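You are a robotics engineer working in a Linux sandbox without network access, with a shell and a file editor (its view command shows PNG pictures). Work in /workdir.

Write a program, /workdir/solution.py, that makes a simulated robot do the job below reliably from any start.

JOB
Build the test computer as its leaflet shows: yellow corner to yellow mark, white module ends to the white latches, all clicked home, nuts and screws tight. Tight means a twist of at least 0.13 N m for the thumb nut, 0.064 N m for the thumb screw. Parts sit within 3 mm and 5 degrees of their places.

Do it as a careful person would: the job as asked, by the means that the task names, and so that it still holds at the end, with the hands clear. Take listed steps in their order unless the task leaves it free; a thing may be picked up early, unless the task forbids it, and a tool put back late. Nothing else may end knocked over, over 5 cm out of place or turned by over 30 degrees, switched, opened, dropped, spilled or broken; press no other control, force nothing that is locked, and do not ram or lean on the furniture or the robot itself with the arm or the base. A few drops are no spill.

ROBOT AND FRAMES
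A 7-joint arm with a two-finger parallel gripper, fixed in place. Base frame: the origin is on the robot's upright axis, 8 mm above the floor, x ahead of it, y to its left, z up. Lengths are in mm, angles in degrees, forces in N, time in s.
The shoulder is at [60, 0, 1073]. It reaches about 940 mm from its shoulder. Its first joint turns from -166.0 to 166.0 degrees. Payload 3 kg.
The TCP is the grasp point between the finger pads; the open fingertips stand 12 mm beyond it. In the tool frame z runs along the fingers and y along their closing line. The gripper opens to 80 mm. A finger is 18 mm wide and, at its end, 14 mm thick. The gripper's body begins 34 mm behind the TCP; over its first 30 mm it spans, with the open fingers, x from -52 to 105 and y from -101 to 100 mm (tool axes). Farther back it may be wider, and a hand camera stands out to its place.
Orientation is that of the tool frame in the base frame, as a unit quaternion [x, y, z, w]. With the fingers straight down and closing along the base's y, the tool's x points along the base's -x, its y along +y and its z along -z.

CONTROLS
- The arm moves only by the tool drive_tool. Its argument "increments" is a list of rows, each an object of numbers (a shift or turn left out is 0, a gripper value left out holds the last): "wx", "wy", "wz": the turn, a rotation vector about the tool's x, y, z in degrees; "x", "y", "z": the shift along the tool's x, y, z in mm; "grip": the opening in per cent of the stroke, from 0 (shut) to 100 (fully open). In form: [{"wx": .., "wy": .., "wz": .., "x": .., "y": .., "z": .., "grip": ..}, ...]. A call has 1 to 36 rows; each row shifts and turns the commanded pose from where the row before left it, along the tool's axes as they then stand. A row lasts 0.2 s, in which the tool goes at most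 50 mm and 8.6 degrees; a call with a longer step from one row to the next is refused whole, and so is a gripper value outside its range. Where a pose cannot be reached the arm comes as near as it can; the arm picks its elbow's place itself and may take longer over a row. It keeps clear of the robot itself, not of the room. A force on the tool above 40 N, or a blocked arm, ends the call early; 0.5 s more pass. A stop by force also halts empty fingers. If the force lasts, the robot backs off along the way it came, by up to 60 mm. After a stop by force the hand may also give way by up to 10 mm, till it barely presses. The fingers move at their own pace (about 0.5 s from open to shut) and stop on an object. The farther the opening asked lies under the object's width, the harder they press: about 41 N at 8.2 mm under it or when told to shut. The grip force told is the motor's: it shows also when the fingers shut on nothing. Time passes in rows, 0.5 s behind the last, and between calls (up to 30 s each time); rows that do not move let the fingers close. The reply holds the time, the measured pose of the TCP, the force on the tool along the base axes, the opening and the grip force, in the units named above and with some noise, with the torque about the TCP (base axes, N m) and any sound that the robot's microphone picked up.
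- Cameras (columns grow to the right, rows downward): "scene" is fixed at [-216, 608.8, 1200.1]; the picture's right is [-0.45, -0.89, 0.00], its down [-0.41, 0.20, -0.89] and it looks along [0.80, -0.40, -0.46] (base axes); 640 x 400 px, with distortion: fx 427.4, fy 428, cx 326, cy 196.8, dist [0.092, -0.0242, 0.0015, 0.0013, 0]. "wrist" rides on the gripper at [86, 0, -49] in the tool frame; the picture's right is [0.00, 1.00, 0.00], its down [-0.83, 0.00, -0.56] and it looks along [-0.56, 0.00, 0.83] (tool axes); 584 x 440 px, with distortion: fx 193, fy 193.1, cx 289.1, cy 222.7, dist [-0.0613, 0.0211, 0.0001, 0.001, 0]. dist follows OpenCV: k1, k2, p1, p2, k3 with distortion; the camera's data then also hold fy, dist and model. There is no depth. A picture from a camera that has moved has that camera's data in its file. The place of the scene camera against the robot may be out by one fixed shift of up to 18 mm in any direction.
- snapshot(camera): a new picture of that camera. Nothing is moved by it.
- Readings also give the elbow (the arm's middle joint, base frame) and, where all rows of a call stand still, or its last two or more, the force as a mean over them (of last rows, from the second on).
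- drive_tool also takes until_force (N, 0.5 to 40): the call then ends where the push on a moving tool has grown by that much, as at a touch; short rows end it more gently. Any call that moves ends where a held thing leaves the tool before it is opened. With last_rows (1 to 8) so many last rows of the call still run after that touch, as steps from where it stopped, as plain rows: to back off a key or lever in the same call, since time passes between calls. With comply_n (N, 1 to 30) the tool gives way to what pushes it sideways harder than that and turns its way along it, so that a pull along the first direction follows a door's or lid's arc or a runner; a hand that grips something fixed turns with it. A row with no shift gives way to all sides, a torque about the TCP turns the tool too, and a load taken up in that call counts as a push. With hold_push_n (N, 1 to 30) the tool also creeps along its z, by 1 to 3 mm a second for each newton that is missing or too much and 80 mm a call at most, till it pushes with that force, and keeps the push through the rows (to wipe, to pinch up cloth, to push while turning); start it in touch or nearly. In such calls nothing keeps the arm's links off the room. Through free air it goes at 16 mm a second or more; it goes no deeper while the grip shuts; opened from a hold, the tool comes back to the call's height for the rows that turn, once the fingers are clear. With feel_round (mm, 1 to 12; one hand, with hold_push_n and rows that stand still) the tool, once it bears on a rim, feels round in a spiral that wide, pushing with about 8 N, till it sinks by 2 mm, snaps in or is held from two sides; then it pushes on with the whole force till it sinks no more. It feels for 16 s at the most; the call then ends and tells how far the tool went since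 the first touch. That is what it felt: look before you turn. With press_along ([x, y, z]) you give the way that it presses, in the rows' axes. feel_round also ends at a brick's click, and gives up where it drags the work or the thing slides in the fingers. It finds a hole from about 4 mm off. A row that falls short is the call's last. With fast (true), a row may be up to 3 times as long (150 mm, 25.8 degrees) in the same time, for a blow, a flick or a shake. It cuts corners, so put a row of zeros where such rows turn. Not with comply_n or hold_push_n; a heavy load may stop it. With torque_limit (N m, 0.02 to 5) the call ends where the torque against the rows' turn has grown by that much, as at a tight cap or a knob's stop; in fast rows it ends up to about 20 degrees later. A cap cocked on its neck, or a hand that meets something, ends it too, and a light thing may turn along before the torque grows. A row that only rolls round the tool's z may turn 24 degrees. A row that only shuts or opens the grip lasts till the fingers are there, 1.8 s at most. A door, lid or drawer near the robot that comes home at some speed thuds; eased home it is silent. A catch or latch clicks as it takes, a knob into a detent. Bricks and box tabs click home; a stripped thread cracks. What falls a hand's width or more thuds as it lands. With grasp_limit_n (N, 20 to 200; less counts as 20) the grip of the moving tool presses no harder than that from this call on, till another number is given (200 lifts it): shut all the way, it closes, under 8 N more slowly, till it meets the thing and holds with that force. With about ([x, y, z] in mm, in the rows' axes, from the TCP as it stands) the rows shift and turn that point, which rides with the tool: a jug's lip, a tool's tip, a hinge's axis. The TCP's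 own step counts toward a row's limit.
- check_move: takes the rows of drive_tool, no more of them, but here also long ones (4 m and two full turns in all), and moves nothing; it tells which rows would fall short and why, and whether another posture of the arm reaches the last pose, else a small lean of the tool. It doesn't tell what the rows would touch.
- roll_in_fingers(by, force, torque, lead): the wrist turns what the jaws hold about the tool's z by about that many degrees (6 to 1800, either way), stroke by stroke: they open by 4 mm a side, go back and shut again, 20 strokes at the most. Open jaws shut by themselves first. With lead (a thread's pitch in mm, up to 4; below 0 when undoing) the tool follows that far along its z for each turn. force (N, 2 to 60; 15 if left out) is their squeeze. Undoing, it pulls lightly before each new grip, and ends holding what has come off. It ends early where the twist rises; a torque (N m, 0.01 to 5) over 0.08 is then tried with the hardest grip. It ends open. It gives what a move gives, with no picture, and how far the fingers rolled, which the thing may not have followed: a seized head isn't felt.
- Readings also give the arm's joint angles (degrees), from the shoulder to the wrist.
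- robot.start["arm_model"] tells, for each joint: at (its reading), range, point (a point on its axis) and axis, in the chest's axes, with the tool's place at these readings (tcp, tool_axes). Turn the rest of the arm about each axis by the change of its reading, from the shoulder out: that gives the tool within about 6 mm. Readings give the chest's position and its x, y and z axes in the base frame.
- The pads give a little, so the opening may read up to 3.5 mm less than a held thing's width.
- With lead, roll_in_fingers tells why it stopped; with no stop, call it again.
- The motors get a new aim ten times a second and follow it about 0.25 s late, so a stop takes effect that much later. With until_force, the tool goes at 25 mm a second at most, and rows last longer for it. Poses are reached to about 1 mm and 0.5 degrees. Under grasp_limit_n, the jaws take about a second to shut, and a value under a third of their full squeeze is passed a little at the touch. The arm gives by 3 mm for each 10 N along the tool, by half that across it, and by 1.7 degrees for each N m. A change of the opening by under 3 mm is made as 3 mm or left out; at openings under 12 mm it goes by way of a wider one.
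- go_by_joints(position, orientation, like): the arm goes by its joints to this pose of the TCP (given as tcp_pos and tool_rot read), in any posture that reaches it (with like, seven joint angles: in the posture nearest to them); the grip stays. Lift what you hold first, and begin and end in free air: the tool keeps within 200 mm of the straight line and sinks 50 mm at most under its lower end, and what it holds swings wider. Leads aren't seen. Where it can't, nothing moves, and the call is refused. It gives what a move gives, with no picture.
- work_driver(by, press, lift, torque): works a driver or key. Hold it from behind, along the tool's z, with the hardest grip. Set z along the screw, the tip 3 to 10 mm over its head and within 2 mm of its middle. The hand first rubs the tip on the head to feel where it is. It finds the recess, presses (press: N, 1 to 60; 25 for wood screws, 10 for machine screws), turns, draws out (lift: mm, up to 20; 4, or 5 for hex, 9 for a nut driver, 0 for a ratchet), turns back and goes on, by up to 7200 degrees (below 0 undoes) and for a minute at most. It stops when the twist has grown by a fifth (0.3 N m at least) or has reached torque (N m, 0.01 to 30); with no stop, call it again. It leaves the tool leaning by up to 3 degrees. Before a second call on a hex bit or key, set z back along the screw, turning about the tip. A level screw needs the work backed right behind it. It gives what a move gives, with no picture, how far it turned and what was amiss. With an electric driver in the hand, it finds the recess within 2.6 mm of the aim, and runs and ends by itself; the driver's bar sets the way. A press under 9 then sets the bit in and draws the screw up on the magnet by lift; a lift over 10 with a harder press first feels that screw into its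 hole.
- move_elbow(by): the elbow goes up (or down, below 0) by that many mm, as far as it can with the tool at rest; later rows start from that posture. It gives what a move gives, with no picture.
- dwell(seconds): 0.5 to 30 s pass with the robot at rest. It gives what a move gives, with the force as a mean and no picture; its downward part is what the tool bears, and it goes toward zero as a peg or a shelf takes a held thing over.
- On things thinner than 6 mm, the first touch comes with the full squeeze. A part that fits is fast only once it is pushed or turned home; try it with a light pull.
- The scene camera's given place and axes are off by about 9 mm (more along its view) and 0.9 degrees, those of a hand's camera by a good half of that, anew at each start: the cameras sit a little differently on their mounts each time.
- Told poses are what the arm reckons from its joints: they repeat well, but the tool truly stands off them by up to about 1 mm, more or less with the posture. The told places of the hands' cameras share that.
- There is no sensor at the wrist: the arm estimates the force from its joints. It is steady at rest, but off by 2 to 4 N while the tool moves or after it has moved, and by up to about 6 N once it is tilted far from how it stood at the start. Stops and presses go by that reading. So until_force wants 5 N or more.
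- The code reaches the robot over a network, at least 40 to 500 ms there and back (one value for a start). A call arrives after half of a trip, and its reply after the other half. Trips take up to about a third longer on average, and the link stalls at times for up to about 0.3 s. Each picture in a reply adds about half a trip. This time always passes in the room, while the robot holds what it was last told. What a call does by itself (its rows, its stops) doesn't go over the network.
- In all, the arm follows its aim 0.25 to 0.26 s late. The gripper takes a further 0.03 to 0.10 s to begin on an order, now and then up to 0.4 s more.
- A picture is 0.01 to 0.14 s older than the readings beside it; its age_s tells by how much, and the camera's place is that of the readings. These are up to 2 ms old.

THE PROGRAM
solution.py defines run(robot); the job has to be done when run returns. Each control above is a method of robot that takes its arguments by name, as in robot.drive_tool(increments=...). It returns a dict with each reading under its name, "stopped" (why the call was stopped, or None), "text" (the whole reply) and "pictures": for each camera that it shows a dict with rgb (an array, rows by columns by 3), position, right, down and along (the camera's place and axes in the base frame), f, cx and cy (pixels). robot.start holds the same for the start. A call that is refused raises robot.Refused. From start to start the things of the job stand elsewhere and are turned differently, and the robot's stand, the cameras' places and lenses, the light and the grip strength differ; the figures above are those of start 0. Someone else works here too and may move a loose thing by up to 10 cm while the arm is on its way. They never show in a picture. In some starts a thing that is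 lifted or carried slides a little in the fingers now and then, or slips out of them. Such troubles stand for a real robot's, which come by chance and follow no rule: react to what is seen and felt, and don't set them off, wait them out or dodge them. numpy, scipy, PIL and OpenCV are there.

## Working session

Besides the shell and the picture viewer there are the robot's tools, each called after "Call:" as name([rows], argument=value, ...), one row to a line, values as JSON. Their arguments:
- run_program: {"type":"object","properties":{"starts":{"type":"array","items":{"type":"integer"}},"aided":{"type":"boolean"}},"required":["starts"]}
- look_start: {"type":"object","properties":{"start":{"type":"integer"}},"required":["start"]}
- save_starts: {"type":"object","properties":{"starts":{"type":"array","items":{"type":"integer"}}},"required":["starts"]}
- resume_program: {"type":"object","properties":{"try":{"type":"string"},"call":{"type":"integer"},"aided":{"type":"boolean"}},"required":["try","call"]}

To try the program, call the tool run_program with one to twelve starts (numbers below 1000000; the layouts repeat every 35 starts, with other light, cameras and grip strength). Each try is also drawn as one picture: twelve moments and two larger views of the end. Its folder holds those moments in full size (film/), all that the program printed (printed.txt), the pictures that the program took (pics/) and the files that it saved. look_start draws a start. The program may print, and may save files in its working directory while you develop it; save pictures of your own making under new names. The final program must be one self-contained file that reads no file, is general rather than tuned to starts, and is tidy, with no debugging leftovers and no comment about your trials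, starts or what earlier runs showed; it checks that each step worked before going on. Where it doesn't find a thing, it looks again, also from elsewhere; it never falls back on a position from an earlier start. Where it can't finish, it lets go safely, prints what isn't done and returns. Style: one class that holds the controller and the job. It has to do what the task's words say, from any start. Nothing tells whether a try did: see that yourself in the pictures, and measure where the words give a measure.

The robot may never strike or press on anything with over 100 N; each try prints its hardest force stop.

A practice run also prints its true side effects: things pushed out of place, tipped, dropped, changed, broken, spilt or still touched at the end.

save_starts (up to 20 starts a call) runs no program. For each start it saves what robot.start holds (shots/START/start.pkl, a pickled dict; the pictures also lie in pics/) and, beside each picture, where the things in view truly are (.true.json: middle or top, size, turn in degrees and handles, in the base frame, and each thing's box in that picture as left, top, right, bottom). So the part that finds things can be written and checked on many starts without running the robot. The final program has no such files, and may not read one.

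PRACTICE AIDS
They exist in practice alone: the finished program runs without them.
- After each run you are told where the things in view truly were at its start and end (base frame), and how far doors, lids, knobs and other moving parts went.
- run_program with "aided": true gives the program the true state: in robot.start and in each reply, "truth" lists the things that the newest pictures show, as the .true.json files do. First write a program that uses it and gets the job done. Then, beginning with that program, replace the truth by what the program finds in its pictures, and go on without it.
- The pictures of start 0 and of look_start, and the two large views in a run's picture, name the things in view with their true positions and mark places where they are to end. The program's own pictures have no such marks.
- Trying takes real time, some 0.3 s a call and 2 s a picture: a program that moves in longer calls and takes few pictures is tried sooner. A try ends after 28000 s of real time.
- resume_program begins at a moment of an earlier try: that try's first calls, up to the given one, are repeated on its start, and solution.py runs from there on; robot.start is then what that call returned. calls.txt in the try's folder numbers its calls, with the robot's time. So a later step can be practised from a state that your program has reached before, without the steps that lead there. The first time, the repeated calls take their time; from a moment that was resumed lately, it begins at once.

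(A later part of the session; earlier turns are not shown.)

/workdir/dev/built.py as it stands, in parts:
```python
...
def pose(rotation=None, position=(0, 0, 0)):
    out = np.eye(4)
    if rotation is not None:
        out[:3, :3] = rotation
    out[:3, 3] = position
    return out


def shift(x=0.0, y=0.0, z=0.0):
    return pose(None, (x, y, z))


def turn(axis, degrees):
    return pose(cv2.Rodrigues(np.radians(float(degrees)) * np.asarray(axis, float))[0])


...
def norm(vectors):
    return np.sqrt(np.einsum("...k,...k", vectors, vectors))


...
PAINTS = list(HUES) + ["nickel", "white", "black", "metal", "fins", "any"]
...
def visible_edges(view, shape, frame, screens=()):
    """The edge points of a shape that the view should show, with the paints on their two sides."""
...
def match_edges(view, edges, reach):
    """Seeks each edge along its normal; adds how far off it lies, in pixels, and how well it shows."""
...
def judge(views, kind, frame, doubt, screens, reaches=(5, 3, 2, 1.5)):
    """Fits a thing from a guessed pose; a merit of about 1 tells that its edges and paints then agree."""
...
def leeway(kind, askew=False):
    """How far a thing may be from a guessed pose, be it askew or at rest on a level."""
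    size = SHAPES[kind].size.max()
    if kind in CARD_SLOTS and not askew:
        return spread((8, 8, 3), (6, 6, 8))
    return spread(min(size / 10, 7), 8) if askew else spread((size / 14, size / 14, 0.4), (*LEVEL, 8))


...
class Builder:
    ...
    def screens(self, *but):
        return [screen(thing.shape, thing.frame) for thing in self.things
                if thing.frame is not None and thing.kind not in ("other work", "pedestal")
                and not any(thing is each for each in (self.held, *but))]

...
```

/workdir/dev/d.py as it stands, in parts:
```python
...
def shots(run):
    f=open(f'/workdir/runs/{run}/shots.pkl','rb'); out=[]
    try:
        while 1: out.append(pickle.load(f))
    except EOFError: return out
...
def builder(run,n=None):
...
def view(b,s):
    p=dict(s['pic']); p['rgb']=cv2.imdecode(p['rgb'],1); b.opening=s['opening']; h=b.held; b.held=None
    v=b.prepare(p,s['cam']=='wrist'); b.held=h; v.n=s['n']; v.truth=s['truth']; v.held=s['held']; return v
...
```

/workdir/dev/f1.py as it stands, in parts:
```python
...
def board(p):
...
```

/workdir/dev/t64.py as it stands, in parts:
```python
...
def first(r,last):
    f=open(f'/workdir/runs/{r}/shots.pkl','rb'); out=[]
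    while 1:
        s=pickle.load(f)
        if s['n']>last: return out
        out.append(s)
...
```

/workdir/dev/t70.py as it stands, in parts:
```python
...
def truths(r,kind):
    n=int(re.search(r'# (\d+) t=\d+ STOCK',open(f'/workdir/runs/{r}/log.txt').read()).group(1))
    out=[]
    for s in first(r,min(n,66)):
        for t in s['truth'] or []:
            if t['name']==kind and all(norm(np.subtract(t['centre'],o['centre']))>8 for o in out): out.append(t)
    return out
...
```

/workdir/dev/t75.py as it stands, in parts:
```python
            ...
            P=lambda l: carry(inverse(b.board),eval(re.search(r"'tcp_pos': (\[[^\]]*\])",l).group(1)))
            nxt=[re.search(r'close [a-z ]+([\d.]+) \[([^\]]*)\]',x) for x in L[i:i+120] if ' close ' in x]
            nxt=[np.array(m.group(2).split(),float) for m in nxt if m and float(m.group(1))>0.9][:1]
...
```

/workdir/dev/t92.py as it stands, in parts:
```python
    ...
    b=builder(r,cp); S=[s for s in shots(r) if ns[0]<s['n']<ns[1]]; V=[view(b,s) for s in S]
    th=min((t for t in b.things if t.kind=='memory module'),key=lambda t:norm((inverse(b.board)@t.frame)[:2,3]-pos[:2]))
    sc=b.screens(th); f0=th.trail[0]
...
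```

View /workdir/v/a.png

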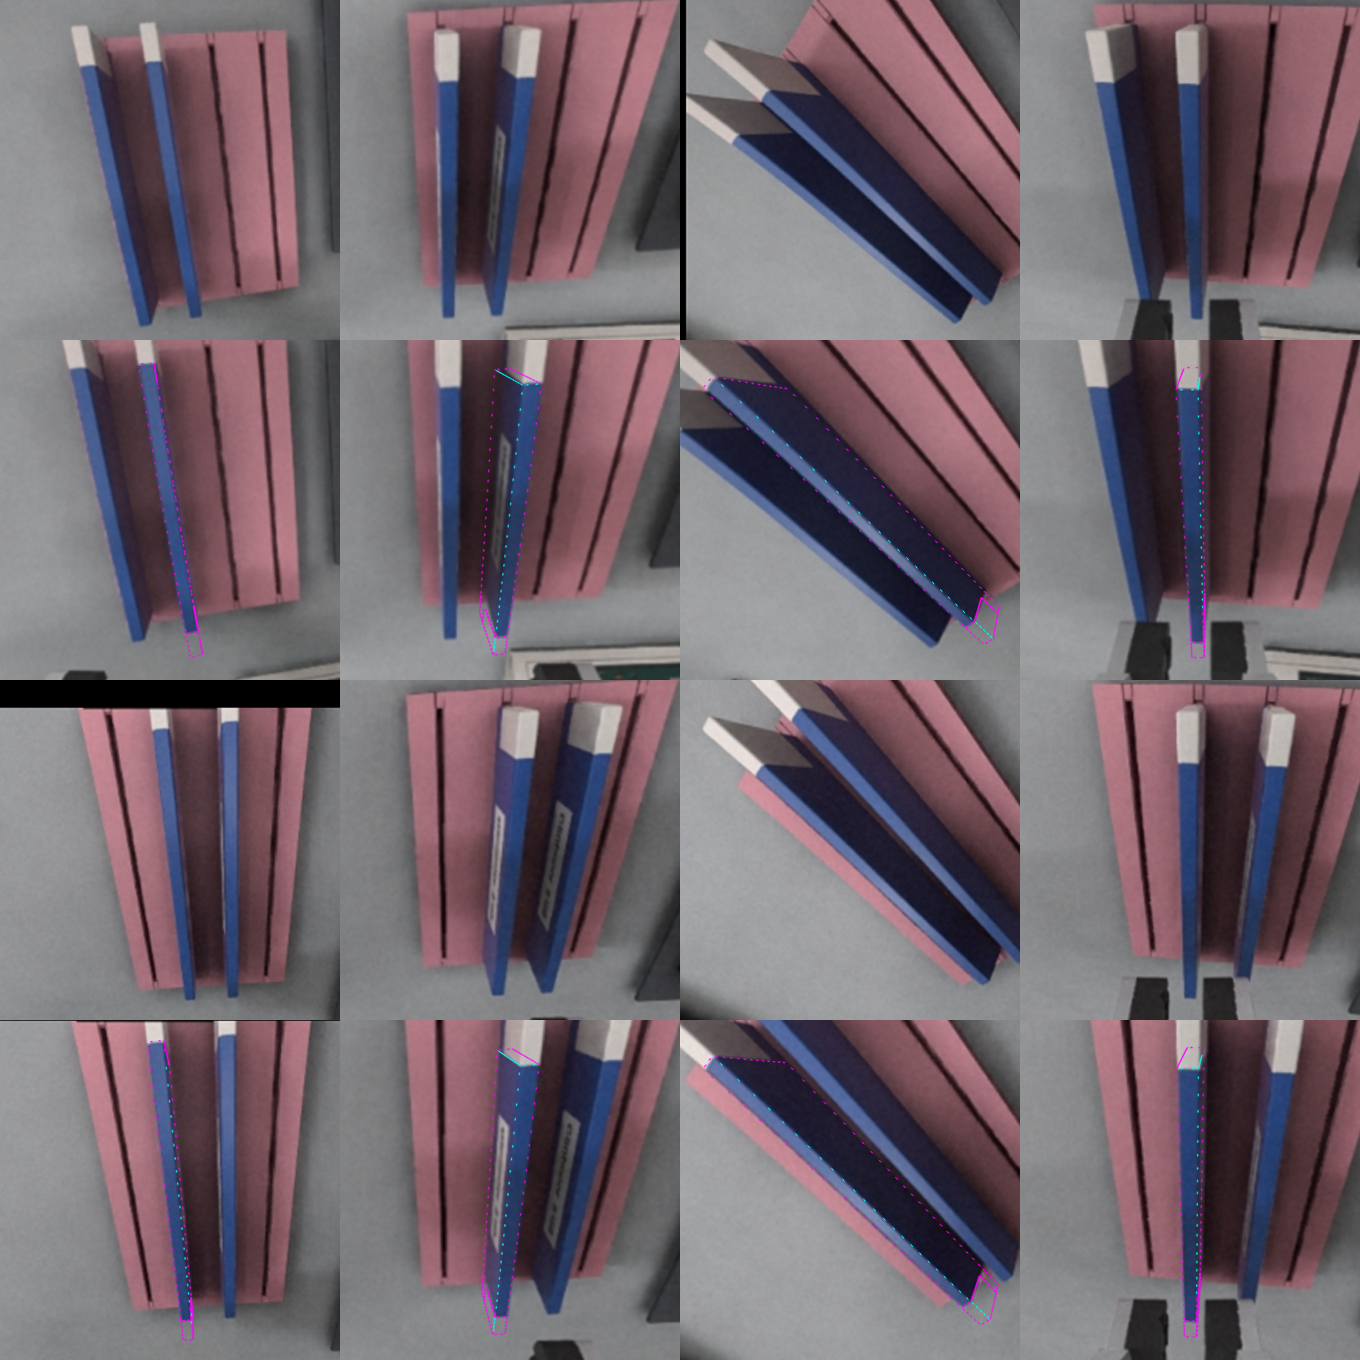

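```bash
cd /workdir/dev; export OMP_NUM_THREADS=1 OPENBLAS_NUM_THREADS=1; cat > t93.py <<'E'
from d import *
import re,os
def mark(views, shape, frame, screens):
    found = [match_edges(view, visible_edges(view, shape, frame, screens), 1.5) for view in views]
    q = np.concatenate([(e.quality*np.exp(-0.5*e.offset**2))[(e.paints.min(0) == PAINTS.index('white')) & ~e.crease] for e in found])
    return q.sum()/(len(q)+1e-6),len(q)
runs=[os.path.basename(x) for p in sys.argv[1:] for x in sorted(glob.glob('/workdir/runs/%s_*'%p))]
for r in runs:
    if not os.path.exists(f'/workdir/runs/{r}/shots.pkl'): continue
    L=[l for l in open(f'/workdir/runs/{r}/log.txt') if re.match(r'# \d+ t=\d+ close memory module [\d.]+ \[',l)]
    if not L: continue
    S=shots(r); up=0
    for l in L:
        n=int(l.split()[1]); m=float(l.split()[6]); a=re.findall(r'\[([^\]]*)\]',l); p=np.array(a[0].split(),float); e=np.array(a[1].split(),float)
        if m<0.6: continue
        if abs(e[1])<0.2:
            up+=1
            if up not in (1,3): continue
        b=builder(r,n); F=b.board@pose(Rotation.from_euler('ZYX',e,degrees=True).as_matrix(),p)
        V=[view(b,s) for s in S if s['n']<=n and s['cam']=='wrist' and s['n']>n-14][-3:]
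        c=[t for t in b.things if t.kind=='memory module' and not t.fitted]
        if not c: continue
        th=min(c,key=lambda t:(not t.askew)*25+(0 if t.frame is None else min(norm(t.frame[:3,3]-F[:3,3]),40)))
        sc=b.screens(th); out=[]
        for g in [F,F@shift(y=13.8)@turn(Z,180)]:
            j=judge(V,th.kind,g,leeway(th.kind,True)/2,sc,(8,5,3,2,1.5)); k=mark(V,th.shape,j.frame,sc)
            out.append('%.2f m%.2f/%d'%(j.merit,*k))
        print(r,n,int(e[1]),' | '.join(out),flush=True)
E
(timeout 400 python3 t93.py 053 > /tmp/o1 &  timeout 400 python3 t93.py 048 044 041 > /tmp/o2; wait); cat /tmp/o1 /tmp/o2 | cut -c1-3,10- | paste - - | head -90
```

```text
053246 547 0 2.14 m0.70/56 | 1.63 m0.05/56	053246 643 0 1.16 m0.65/62 | 0.92 m0.03/56
053248 574 0 1.90 m0.60/49 | 1.50 m0.02/57	053248 669 0 1.06 m0.56/48 | 0.95 m0.02/57
053250 557 0 2.09 m0.62/56 | 1.74 m0.07/56	053250 653 0 1.21 m0.66/54 | 0.96 m0.05/56
053250 670 5 0.90 m0.04/57 | 1.29 m0.58/54	053250 752 3 0.90 m0.62/37 | 0.79 m0.02/57
053250 761 83 4.00 m0.84/44 | 2.09 m0.06/40	053250 770 83 4.00 m0.82/50 | 2.45 m0.04/24
053250 799 -90 2.21 m0.41/37 | 1.56 m0.03/52	053250 817 90 3.45 m0.64/28 | 1.76 m0.03/44
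053250 844 -90 1.39 m0.46/20 | 0.82 m0.02/51	053250 853 46 0.00 m0.00/0 | 0.00 m0.25/7
053250 907 -4 0.98 m0.62/50 | 0.97 m0.03/56	053250 954 90 3.46 m0.75/53 | 2.11 m0.02/42
053250 985 90 4.17 m0.71/54 | 2.52 m0.10/31	053251 563 0 1.03 m0.68/66 | 0.95 m0.02/54
053251 659 0 1.18 m0.70/62 | 0.90 m0.02/56	053253 720 0 1.86 m0.59/59 | 1.42 m0.02/48
053253 814 0 1.10 m0.62/53 | 0.82 m0.02/48	053254 570 0 1.35 m0.64/60 | 1.07 m0.02/56
053254 664 0 1.30 m0.68/68 | 0.96 m0.02/56	053255 543 0 1.23 m0.67/52 | 0.92 m0.05/48
053255 657 0 1.29 m0.70/62 | 0.96 m0.02/57	053256 607 0 1.02 m0.60/52 | 0.99 m0.03/56
053256 721 0 1.10 m0.63/56 | 0.85 m0.02/56	053257 702 0 1.90 m0.67/63 | 1.40 m0.03/55
053257 798 0 1.25 m0.67/61 | 0.92 m0.02/55	053258 595 0 1.18 m0.69/58 | 1.06 m0.03/51
053258 690 0 0.82 m0.61/58 | 0.68 m0.03/57	053258 707 4 0.89 m0.03/49 | 0.79 m0.69/46
053258 774 2 1.19 m0.61/57 | 0.94 m0.03/56	053258 783 -25 2.58 m0.78/52 | 1.29 m0.08/44
053258 799 2 1.12 m0.61/42 | 0.87 m0.04/56	053258 808 -26 2.76 m0.84/50 | 1.37 m0.14/23
053258 824 2 1.45 m0.71/51 | 1.15 m0.01/54	053258 833 -25 2.78 m0.83/50 | 1.49 m0.12/23
053258 848 -31 2.32 m0.79/53 | 0.92 m0.13/49	053258 863 2 1.13 m0.66/43 | 1.01 m0.04/49
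053258 872 -28 2.49 m0.81/50 | 1.22 m0.09/27	053258 896 -28 2.66 m0.81/51 | 1.30 m0.08/26
053258 920 -28 2.46 m0.79/50 | 1.24 m0.08/22	053258 935 -30 2.05 m0.83/58 | 1.28 m0.03/42
053258 951 -28 2.31 m0.78/51 | 1.63 m0.08/39	053258 976 -28 2.26 m0.82/50 | 1.53 m0.10/24
053258 1000 -28 2.29 m0.81/51 | 1.57 m0.10/26	053258 1025 -28 2.47 m0.83/50 | 1.72 m0.14/25
053258 1041 -32 2.43 m0.81/52 | 1.22 m0.05/43	053258 1050 -33 1.97 m0.82/49 | 1.39 m0.06/27
053258 1074 -32 2.16 m0.85/58 | 1.37 m0.05/26	053258 1090 -29 2.13 m0.77/51 | 1.59 m0.09/38
053258 1107 -29 2.57 m0.80/52 | 1.80 m0.07/30	053258 1189 90 4.54 m0.80/48 | 2.85 m0.10/48
053258 1198 90 4.32 m0.67/44 | 3.44 m0.04/9	053258 1218 -90 2.07 m0.76/28 | 1.19 m0.11/38
053258 1227 -90 1.50 m0.63/40 | 0.89 m0.12/40	048245 541 0 1.12 m0.67/43 | 1.01 m0.10/57
048245 638 0 1.31 m0.65/44 | 1.06 m0.16/57	048247 568 0 1.07 m0.58/70 | 0.85 m0.04/55
048247 674 0 1.46 m0.63/70 | 1.05 m0.04/56	048249 537 0 1.15 m0.65/50 | 0.96 m0.03/52
048249 632 0 2.19 m0.69/62 | 1.68 m0.03/56	048252 625 0 1.34 m0.62/65 | 1.02 m0.03/57
048252 719 0 1.63 m0.64/55 | 1.26 m0.03/57	048259 587 0 1.37 m0.71/59 | 0.98 m0.02/56
048259 681 0 1.26 m0.60/46 | 0.91 m0.02/51	048268 587 0 1.34 m0.64/70 | 1.02 m0.04/56
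048268 683 0 2.05 m0.69/67 | 1.50 m0.06/56	048271 562 0 1.32 m0.71/44 | 1.05 m0.02/55
048271 679 0 1.33 m0.65/31 | 1.09 m0.02/56	048275 571 0 2.33 m0.69/66 | 1.79 m0.02/56
048275 665 0 1.25 m0.73/60 | 0.92 m0.02/57	048277 570 0 1.27 m0.62/67 | 0.93 m0.06/48
048277 665 0 1.21 m0.64/70 | 0.94 m0.04/57	048279 566 0 1.15 m0.66/53 | 0.82 m0.09/56
048279 662 0 1.21 m0.62/69 | 0.87 m0.03/56	044175 594 0 1.23 m0.64/67 | 1.00 m0.13/36
044175 691 0 1.42 m0.64/66 | 1.04 m0.15/36	044178 565 0 1.15 m0.67/55 | 0.94 m0.02/58
044178 662 0 1.16 m0.61/44 | 0.93 m0.02/57	044180 574 0 2.21 m0.63/63 | 1.79 m0.05/56
044180 668 0 1.34 m0.67/62 | 1.06 m0.05/56	044181 524 0 1.21 m0.61/54 | 0.96 m0.02/49
044181 606 0 1.19 m0.62/56 | 0.97 m0.03/49	044181 624 0 4.07 m0.73/31 | 1.97 m0.03/47
044183 656 0 1.85 m0.58/69 | 1.38 m0.02/56	044183 754 0 1.32 m0.65/66 | 0.97 m0.02/56
044186 567 0 1.19 m0.66/55 | 0.96 m0.02/56	044186 662 0 1.35 m0.67/50 | 1.02 m0.03/56
044190 576 0 1.25 m0.62/17 | 1.14 m0.11/56	044190 672 0 1.94 m0.67/15 | 1.78 m0.14/55
044191 534 0 1.20 m0.58/53 | 0.99 m0.05/57	044191 630 0 1.08 m0.62/54 | 0.88 m0.05/57
044193 561 0 1.88 m0.60/59 | 1.42 m0.02/56	044193 673 0 1.41 m0.63/56 | 1.06 m0.03/56
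041142 599 0 1.53 m0.62/69 | 1.20 m0.03/56	041142 694 0 2.47 m0.66/69 | 1.92 m0.03/56
041149 532 0 1.26 m0.69/38 | 1.02 m0.02/56	041149 627 0 1.23 m0.72/42 | 0.98 m0.02/56
041154 564 0 1.62 m0.66/69 | 1.16 m0.03/56	041154 661 0 1.18 m0.60/45 | 1.03 m0.03/56
041160 563 0 1.30 m0.68/50 | 1.06 m0.01/56	041160 658 0 1.52 m0.69/57 | 1.11 m0.03/56
041161 563 0 1.57 m0.68/52 | 1.29 m0.04/56	041161 658 0 2.43 m0.66/42 | 1.96 m0.05/56
041163 589 0 1.34 m0.67/70 | 1.00 m0.03/56	041163 684 0 1.97 m0.70/57 | 1.44 m0.08/56
041165 542 0 1.66 m0.74/52 | 1.24 m0.01/54	041165 637 0 1.30 m0.70/23 | 1.06 m0.02/49
041166 628 0 1.45 m0.63/60 | 1.04 m0.02/56	041166 723 0 1.06 m0.56/53 | 0.96 m0.02/55
041171 534 0 1.18 m0.58/65 | 0.82 m0.03/56	041171 631 0 2.28 m0.63/53 | 1.81 m0.04/55
041173 573 0 2.12 m0.66/62 | 1.58 m0.03/58	041173 668 0 1.23 m0.65/62 | 0.98 m0.03/58
```

```bash
cd /workdir; grep -E "^# " runs/053_start258/log.txt | awk '$2>1100 && $2<1300' | cut -c1-210 | head -60; cat src/f_think.py
```

```text
# 1107 t=2249 close memory module 2.14 [-30.1 -52.2   9.1] ypr [-179.9  -29.4   -0.2]
# 1107 t=2249 level 0.0 [29.2 60.6]
# 1107 t=2249 PLAN memory module rescue 771 [ 0.  48.7 43.7] ypr [-90. -30. 180.] -> [-413.5  -78.7   14.4] ypr [-46.6  60.   90. ]
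# 1110 t=2261 hover memory module 4.11 2.14 [ 0.2 -0.2 -0.1] 
# 1112 t=2266 closed 5.7 want 6.0 30.4 [-1.1, 2.9, 0.9]
# 1115 t=2269 in hand memory module 5.5 False [(0.64, '0.0 -0.0 0.0d'), (0.59, '0.1 -0.1 0.0d')]  was 
# 1124 t=2292 in hand memory module 5.5 False [(0.53, '-0.6 0.1 -0.9d'), (0.54, '-1.5 -1.0 -0.2d')]  was 
# 1129 t=2301 touch [ 3.1 -1.1  0.9] ypr [-0.4 -0.3 -0.3] F [-3.98, -0.62, 5.76] T [0.12, 0.0, -0.18] op 5.7 {}
# 1133 t=2307 CHECKPOINT move done
# 1142 t=2324 close memory module 1.43 [251.1  29.6 -21.8] ypr [ 1.3  0.  -0. ]
# 1142 t=2324 PLAN memory module fit 31 [ 0.   0.  42.2] ypr [-90.   0. 180.] -> [-29.  -5.   3.] ypr [0. 0. 0.]
# 1145 t=2329 hover memory module 5.08 1.43 [-0.7  0.2  5.1] 
# 1147 t=2334 closed 5.9 want 6 29.6 [-1.5, 2.9, 2.4]
# 1150 t=2337 in hand memory module 5.9 True [(0.33, '0.1 -0.0 0.1d'), (0.5, '0.1 -5.9 0.2d')]  was 
# 1154 t=2341 in hand memory module 5.9 False [(0.54, '0.1 -0.2 0.0d'), (0.54, '0.2 -0.4 -0.0d')]  was 
# 1154 t=2341 base 0.51 [-0.13  0.11  0.05]
# 1156 t=2346 CHECKPOINT over memory module
# 1158 t=2346 in hand memory module 5.9 False [(0.51, '0.0 0.0 0.0d'), (0.5, '0.1 -0.2 -0.1d')]  was 
# 1158 t=2346 base 0.44 [-0.06 -0.05  0.07]
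# 1160 t=2351 end back [-0.2 -0.4  7.9] ypr [0.1 0.  2.8] F [1.82, 6.14, -0.26] T [-0.22, -0.41, 0.1] op 5.9 {}
# 1161 t=2353 level [-0.1 -0.6  5.9] ypr [-0.   0.   0.1] F [-3.06, 3.96, 8.78] T [-0.31, -0.11, 0.13] op 5.9 {}
# 1162 t=2355 press [-0.1 -0.2  5.2] ypr [-0.  -0.1 -0. ] F [-5.38, 1.99, 12.6] T [-0.46, -0.1, 0.2] op 5.9 {}
# 1163 t=2357 press [-0.1  0.1  4.7] ypr [-0.  -0.   0.2] F [-4.19, 2.63, 15.72] T [-0.47, -0.12, 0.11] op 5.9 {}
# 1164 t=2359 press [-0.1  0.5  3.7] ypr [-0.  -0.2  0.4] F [-2.42, 2.18, 16.98] T [-0.53, -0.15, 0.13] op 5.9 {}
# 1165 t=2362 press [-0.3  1.2  1.5] ypr [-0.  -0.1  0.6] F [-3.34, 1.13, 19.54] T [-0.46, -0.22, 0.13] op 5.9 {}
# 1166 t=2364 press [0.1 1.2 0.9] ypr [-0.  -0.2  0.8] F [-4.04, -0.02, 21.76] T [-0.37, -0.2, 0.1] op 5.9 {}
# 1167 t=2366 press [ 0.   1.  -0.2] ypr [-0. -0.  1.] F [-2.78, 0.85, 24.1] T [-0.34, -0.13, 0.12] op 5.9 {'heard': 'snap'}
# 1168 t=2368 eased [-0.1  0.6 -0.2] ypr [-0.   0.1  0.3] F [-1.1, 1.91, 1.33] T [-0.31, -0.27, 0.06] op 5.9 {}
# 1179 t=2378 INSPECT memory module 3.66 [-0.4  0.3 -0. ] ypr [-0.   0.2  0. ] 
# 1180 t=2380 CHECKPOINT move done
# 1189 t=2389 close memory module 4.5 [-431.7 -107.1  -18.5] ypr [-158.2   90.     7. ]
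# 1198 t=2400 close memory module 4.23 [-431.7 -106.8  -18.4] ypr [-159.7   90.     5.3]
# 1198 t=2400 level 4.27 [0.1 0. ]
# 1198 t=2400 PLAN memory module move 320 [-9.7  0.  19. ] ypr [90.  0. 90.] -> [ 137.7 -173.8  -18.4] ypr [ 57.3  90.  123.4]
# 1201 t=2409 hover memory module 5.16 4.23 [ 0.9 -0.3  0.1] 
# 1203 t=2414 closed 37.0 want 38 30.0 [-2.0, 1.7, 1.0]
# 1206 t=2417 in hand memory module 37.0 False [(0.64, '-0.5 -0.0 -0.2d'), (0.64, '-0.5 -0.0 -0.3d')]  was 
# 1208 t=2422 MISHAP stopped in row 16: the held thing left the tool; the commanded pose is now the measured one ['carry_out', 'put_down', 'travel', 'find_way', 'follow', 'glide', 'drive']
# 1209 t=2423 CHECKPOINT move done
# 1218 t=2433 close memory module 2.05 [  82.7 -209.   -18.6] ypr [ 20.1 -90.  -74. ]
# 1227 t=2446 close memory module 1.51 [  82.4 -209.   -18.6] ypr [ 18.9 -90.  -72.8]
# 1227 t=2446 level 1.5 [0.1 0. ]
# 1227 t=2446 PLAN memory module move 303 [ 9.7  0.  19. ] ypr [-90.   0.  90.] -> [ 240.  -167.6  -18.4] ypr [-122.7  -90.  -147.4]
# 1230 t=2459 hover memory module 2.35 1.51 [-0.9  0.3  0. ] 
# 1232 t=2464 closed 37.0 want 38 30.4 [-0.9, 1.2, 1.1]
# 1235 t=2467 in hand memory module 37.0 False [(0.46, '-0.6 -0.1 -0.3d'), (0.46, '-0.6 -0.1 -0.2d')]  was 
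# 1237 t=2470 MISHAP stopped in row 5: the held thing left the tool; the commanded pose is now the measured one ['carry_out', 'put_down', 'travel', 'find_way', 'follow', 'glide', 'drive']
# 1238 t=2471 CHECKPOINT move done
# 1247 t=2478 close memory module 0.01 [  80.  -154.1   13.8] ypr [ 56.2 -85.5  99.2]
    # ------------------------------------------------------------ planning

    def setbacks_at(self, tool):
        return sum(np.all(np.less(apart(tool, each), (12, 20))) for each in self.setbacks)

    def strain(self, thing, frame, grip, opening):
        """How awkward it is to have a thing in a grip at a pose; infinite if it cannot be done."""
        tool, hand = frame @ grip.tool, hand_shape(opening)
        scrape, setbacks = max(0.0, 0.3 - self.off_bench(carry(tool, outline(hand)))), self.setbacks_at(tool)
        if scrape > 2 or setbacks > 2:
            return np.inf
        mates = [each for each in self.things if each is thing or (
            grip.use == FIT and thing.kind == "memory module" and (
                each.kind == thing.kind or (each.fitted and each.kind in ("heat sink", "cooler fan"))))]
        room = 10.0
        if len(mates) > 1 and self.room(hand, tool, 1.0, [thing] + [each for each in mates if each.fitted]) < -2.5:
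            return np.inf
        for back in (0, 15, HOVER):
            room = self.room(hand, tool @ shift(z=-back), room, mates)
            if room < 0.4:
                return np.inf
        before = tool @ shift(z=-HOVER)
        if not all(map(self.reachable, (tool, before, self.cruising(before), self.cruising(shift(z=60) @ tool)))):
            return np.inf
        return (grip.cost + self.posture(tool).strain + 40 * (1 + tool[2, 2]) + 150 / max(room, 0.8) + 40 * scrape
                + 60 * setbacks)

    def best_move(self, thing, grips, goals, taking=False):
        """The easiest way to leave, or take, a thing at one of the goals in one of the grips, which all come with costs."""
        best = Record(cost=np.inf)
        pairs = sorted(itertools.product(grips, goals), key=lambda pair: pair[0][0] + pair[1][0])
        for (first, grip), (last, goal) in pairs:
            if first + last + 30 >= best.cost:
                break
            cost = first + last + self.strain(thing, goal, grip, grip.opening if taking else grip.width + SLACK)
            if cost < best.cost:
                best = Record(cost=cost, thing=thing, grip=grip, goal=goal, left=2)
        return best

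    def picks(self, thing, frame, count, uses=(FIT, MOVE)):
        """The plainest few grips in which a thing can be taken from a pose, with their costs."""
        priced = ((self.strain(thing, frame, grip, grip.opening), grip) for grip in GRIPS[thing.kind] if grip.use in uses)
        return list(itertools.islice((each for each in priced if each[0] < np.inf), count))

    def open_places(self, thing, count):
        """Places on the bench with room all round, well within reach and not far from a thing."""
        flat = np.array([(x, y, 0) for x in range(-450, 481, 15) for y in range(30, 400, 15)])
        grid = carry(self.edge, flat)
        room = np.min([distance_to(other.shape, carry(inverse(other.frame), grid + 5 * Z))
                       for other in self.things if other is not thing and other.frame is not None], axis=0)
        size = thing.shape.size.max()
        worth = (np.minimum(room, 60 + size / 3) + np.minimum(flat[:, 1], 45 + size / 3) + np.minimum(flat[:, 1], INLAND) / 3
                 - np.abs(norm((grid - self.shoulder)[:, :2]) - 540) / 6 - norm(grid - thing.frame[:3, 3]) / 12)
        for _ in range(count):
            place = grid[np.argmax(worth)]
            worth[norm(grid - place) < 70] = -np.inf
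            yield place

    def stopovers(self, thing):
        """Poses in which a thing can be laid down on its way; at the bench's edge the hand has more room."""
        rests, frames = [rest for rest in RESTS[thing.kind] if rest[2, 2] > -0.9], []
        if on_its_head(thing):
            rests = resting(thing.kind, turn(Y, 115))
        elif ENTRIES[thing.kind].half:
            frames = [self.edge @ shift(x) @ frame for frame in overhanging(thing.kind) for x in range(-510, 481, 30)]
        elif thing.kind in ("thumb nut", "boot stick"):
            inland, rest = (45, turn(Z, 90) @ rests[1]) if thing.kind in THREADS else (32, rests[0])
            frames = [self.edge @ shift(x, inland) @ turn(Z, yaw) @ rest for x in range(-420, 421, 60) for yaw in range(-60, 61, 20)]
        for place, rest, yaw in itertools.product(self.open_places(thing, 8 // len(rests)), rests, range(0, 360, 20)):
            frame = shift(*place) @ turn(Z, yaw) @ rest
            if carry(inverse(self.edge) @ frame, outline(thing.shape))[:, 1].min() > 15:
                frames.append(frame)
        return [frame for frame in frames if self.room(thing.shape, frame, 15.0, [thing]) > 10]

    def blocked(self, thing, seat):
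        """Whether another loose part lies in the way to a seat."""
        return any(gap(thing.shape, seat @ shift(z=height), other.shape, other.frame, 2.0) < 1
                   for other in self.things for height in (0, 10, 25)
                   if other.kind in GRIPS and not other.fitted and other is not thing and other.frame is not None)

    def plan(self, thing, seats):
        """The next move of a thing: to one of its seats, else to a stopover that leads there; or None.

        The move tells how many more are left. The bench's edge is shunned, as what slips there may fall to the floor.
        """
        if thing.kind in THREADS and (thing.askew or on_its_head(thing)):
            thing.frame = max((thing.frame @ turn(Z, yaw) for yaw in range(0, 360, 20)),
                              key=lambda frame: sum(1 / cost for cost, _ in self.picks(thing, frame, 3)))
        picks = self.picks(thing, thing.frame, 20, [FIT]) + self.picks(thing, thing.frame, 24, [MOVE])
        if not picks:
            return None
        rise = shift(z=ENTRIES[thing.kind].stop)
        goals, grips = [(0.0, seat @ rise) for seat in seats], [grip for grip in GRIPS[thing.kind] if grip.use == FIT]
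        move = self.best_move(thing, [pick for pick in picks if pick[1].use == FIT], goals)
        if move.cost < np.inf:
            move.left, move.goal = 0, move.goal @ inverse(rise)
            return move
        for left in (1, 2):
            onward = [(self.best_move(thing, [(0.0, grip)], goals).cost, grip) for grip in grips]
            goals = [(self.best_move(thing, onward, [(0.0, settled(thing.kind, frame, self.bench))], True).cost
                      + 0.12 * (apart(thing.frame, frame)[0] + apart(frame, seats[0])[0])
                      + max(0, INLAND - (inverse(self.edge) @ frame)[1, 3]), frame) for frame in self.stopovers(thing)]
            move = self.best_move(thing, picks, goals)
            if move.cost < np.inf:
                move.left = left
                return move
            grips = [grip for grip in GRIPS[thing.kind][:60] if grip.use != RESCUE]
        return None

    def plan_rescue(self, thing):
        """A move that gets a fallen thing onto the open bench, set down aslant if need be; or None."""
        places = [shift(*place) @ turn(Z, yaw) for place in self.open_places(thing, 4) for yaw in range(0, 360, 20)]
        ledge = [self.edge @ shift(x, 22 + thing.shape.size.max() / 2) @ turn(Z, yaw)
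                 for x in range(-480, 481, 40) for yaw in (70, 90, 110)]
        pairs = itertools.product(self.picks(thing, thing.frame, 100, (FIT, MOVE, RESCUE)), tipped(thing.kind))
        for (first, grip), (last, rest) in sorted(pairs, key=lambda pair: pair[0][0] + pair[1][0]):
            rest = turn(Z, -heading((rest @ grip.tool)[:, 2])) @ rest
            hand = carry(rest @ grip.tool, outline(hand_shape(grip.width + SLACK)))
            sunk = hand[hand[:, 2] < -1]
            if np.all(sunk[:, 0] < -40):
                frames = [each @ rest for each in (ledge if len(sunk) else places)]
                move = self.best_move(thing, [(first, grip)],
                                      [(last, each) for each in frames if self.room(thing.shape, each, 25.0, [thing]) > 20])
                if move.cost < np.inf:
                    return move
        return None

    def stroke(self, thing, tool, opening, push, cost, pressing):
        """A stroke of the fingertips that moves a thing; a cost of 1000 or more tells how far it is from possible."""
        hand, room = hand_shape(opening), 10.0
        tools = [shift(*push * share) @ tool @ shift(z=-rise)
                 for share, rise in ((0, 0), (1, 0), (0.5, 0), (0, 18), (1, 18), (0, HOVER), (1, HOVER))]
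        for count, each in enumerate(tools + [shift(z=rise) @ each for each in tools[-2:] for rise in (20, 50)]):
            if not self.posture(each) or self.lowest(each, opening) < self.bench + 1.5:
                return Record(cost=2300 - 20 * count)
            room = self.room(hand, each, room, [thing])
            if room < 1.5 or (count in (0, 3) and gap(hand, each, thing.shape, thing.frame, 2.0) < 1):
                return Record(cost=1300 - 20 * count - 8 * min(room, 1.5))
        cost += self.posture(tool).strain + 300 / room + 200 * self.setbacks_at(tool)
        return Record(cost=cost if all(map(self.reachable, tools[:2])) else 1050, thing=thing, tool=tool,
                      opening=opening, push=push, pressing=pressing, grip=None)

    def best_push(self, thing, way, length):
        """Seeks the roomiest way to push a thing with a fingertip, else to draw it along under both; or None."""
        side, points = np.cross(Z, way), carry(thing.frame, outline(thing.shape))
        middle = np.r_[points.mean(0)[:2], max(points[:, 2].min(), self.bench)]
        ahead, beside = (points - middle) @ way, (points - middle) @ side

        def placed(yaw, lean, tilt, spans, place):
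            tool = turn(Z, heading(way) + yaw) @ DOWNWARD @ turn(Y, lean) @ turn(X, tilt)
            tip = carry(tool, list(itertools.product((-9, 9), spans, (6, TIP))))
            tool[:3, 3] = place - np.r_[tip.mean(0)[:2], tip[:, 2].min()]
            return tool, max((tip - tip.mean(0)) @ way)

        def push(yaw, lean, tilt, aside, opening, height):
            spans = np.copysign(opening / 2 + np.array([0, 14.5]), tilt)
            tool, front = placed(yaw, lean, tilt, spans, middle + side * aside + Z * height)
            met = ahead[(np.abs(beside - aside) < 14) & (points[:, 2] > middle[2] + height - 2)]
            cost = abs(lean) + abs(abs(tilt) - 8) + 30 * abs(np.sin(np.radians(2 * yaw))) + 8 * abs(aside) + 4 * height
            return (self.stroke(thing, shift(*way * (met.min() - front - 5)) @ tool, opening, way * length, cost, False)
                    if len(met) else Record(cost=3000))

        def draw(yaw, lean, tilt, aside, forward, height):
            above = middle + side * aside + way * forward + 200 * Z
            depth = cast(thing.shape, carry(inverse(thing.frame), above), -thing.frame[2:3, :3])[0][0]
            cost = 2 * (abs(lean) + abs(tilt) + abs(forward - ahead.max() / 3)) + 8 * abs(aside) + 15 * height
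            return (self.stroke(thing, placed(yaw, lean, tilt, (-14.5, 14.5), above + Z * (height - depth))[0],
                                0.0, way * length, cost, True) if depth < 200 else Record(cost=3000))

        aside = 3 + 0.25 * np.ptp(beside)
        bounds = (-45, 315), (-50, 50), (-45, 45), (-aside, aside)
        manners = (push, (3, 80), (2, 2 + 0.55 * np.ptp(points[:, 2]))), (draw, (ahead.min() / 2, ahead.max()), (1, 9))
        for seed, (manner, *more) in itertools.product(range(2), manners[:1 if thing.kind in THREADS else 2]):
            best = manner(*optimize.differential_evolution(lambda values: manner(*values).cost, (*bounds, *more),
                                                           maxiter=40, popsize=12, polish=False, seed=seed).x)
            if best.cost < 700:
                return best
        return None

    def plan_shove(self, thing):
        """A push that brings a thing toward a place where it can be gripped well, or None."""
        needed = min(self.room(thing.shape, thing.frame, 4.0, [thing]), 1.0) - 2
        enough = len(self.picks(thing, thing.frame, 100, [RESCUE])) + 4
        inland = min(35, carry(inverse(self.edge) @ thing.frame, thing.shape.middle)[1])

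        @functools.cache
        def passable(x, y):
            frame = shift(x, y) @ thing.frame
            return (carry(inverse(self.edge) @ frame, thing.shape.middle)[1] > inland
                    and self.room(thing.shape, frame, 4.0, [thing]) > needed)

        @functools.cache
        def handy(x, y):
            frame = shift(x, y) @ thing.frame
            level = settled(thing.kind, frame, self.bench)
            if apart(frame, level)[1] < 50 and self.room(thing.shape, level, 4.0, [thing]) > 0:
                frame = level
            return len(self.picks(thing, frame, 4)) == 4 or len(self.picks(thing, frame, enough, [RESCUE])) == enough

        ways = {yaw: turn(Z, yaw)[:3, :3] @ self.board[:3, 0] for yaw in range(0, 360, 15)}
        costs = {yaw: 20 * way @ unit(thing.frame[:3, 3] - self.shoulder)
                 - 3 * self.room(thing.shape, shift(*46 * way) @ thing.frame, 35.0, [thing]) for yaw, way in ways.items()}
        legs = itertools.product(ways, range(40, 241, 40), [(0, 0), *itertools.product((40, 80), (-45, 45, -90, 90))])
        for yaw, first, (second, bend) in sorted(legs, key=lambda leg: costs[leg[0]] + leg[1] + 3 * leg[2][0]):
            track = [(ways[yaw] * min(gone, first) + ways[(yaw + bend) % 360] * max(gone - first, 0))[:2]
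                     for gone in range(8, first + second + 1, 8)]
            grain = 20 if second else 1
            if yaw in costs and all(passable(*each.round()) for each in track) and handy(*(track[-1] / grain).round() * grain):
                push = self.best_push(thing, ways[yaw], 46)
                if push:
                    return push
                del costs[yaw]
        return None
```

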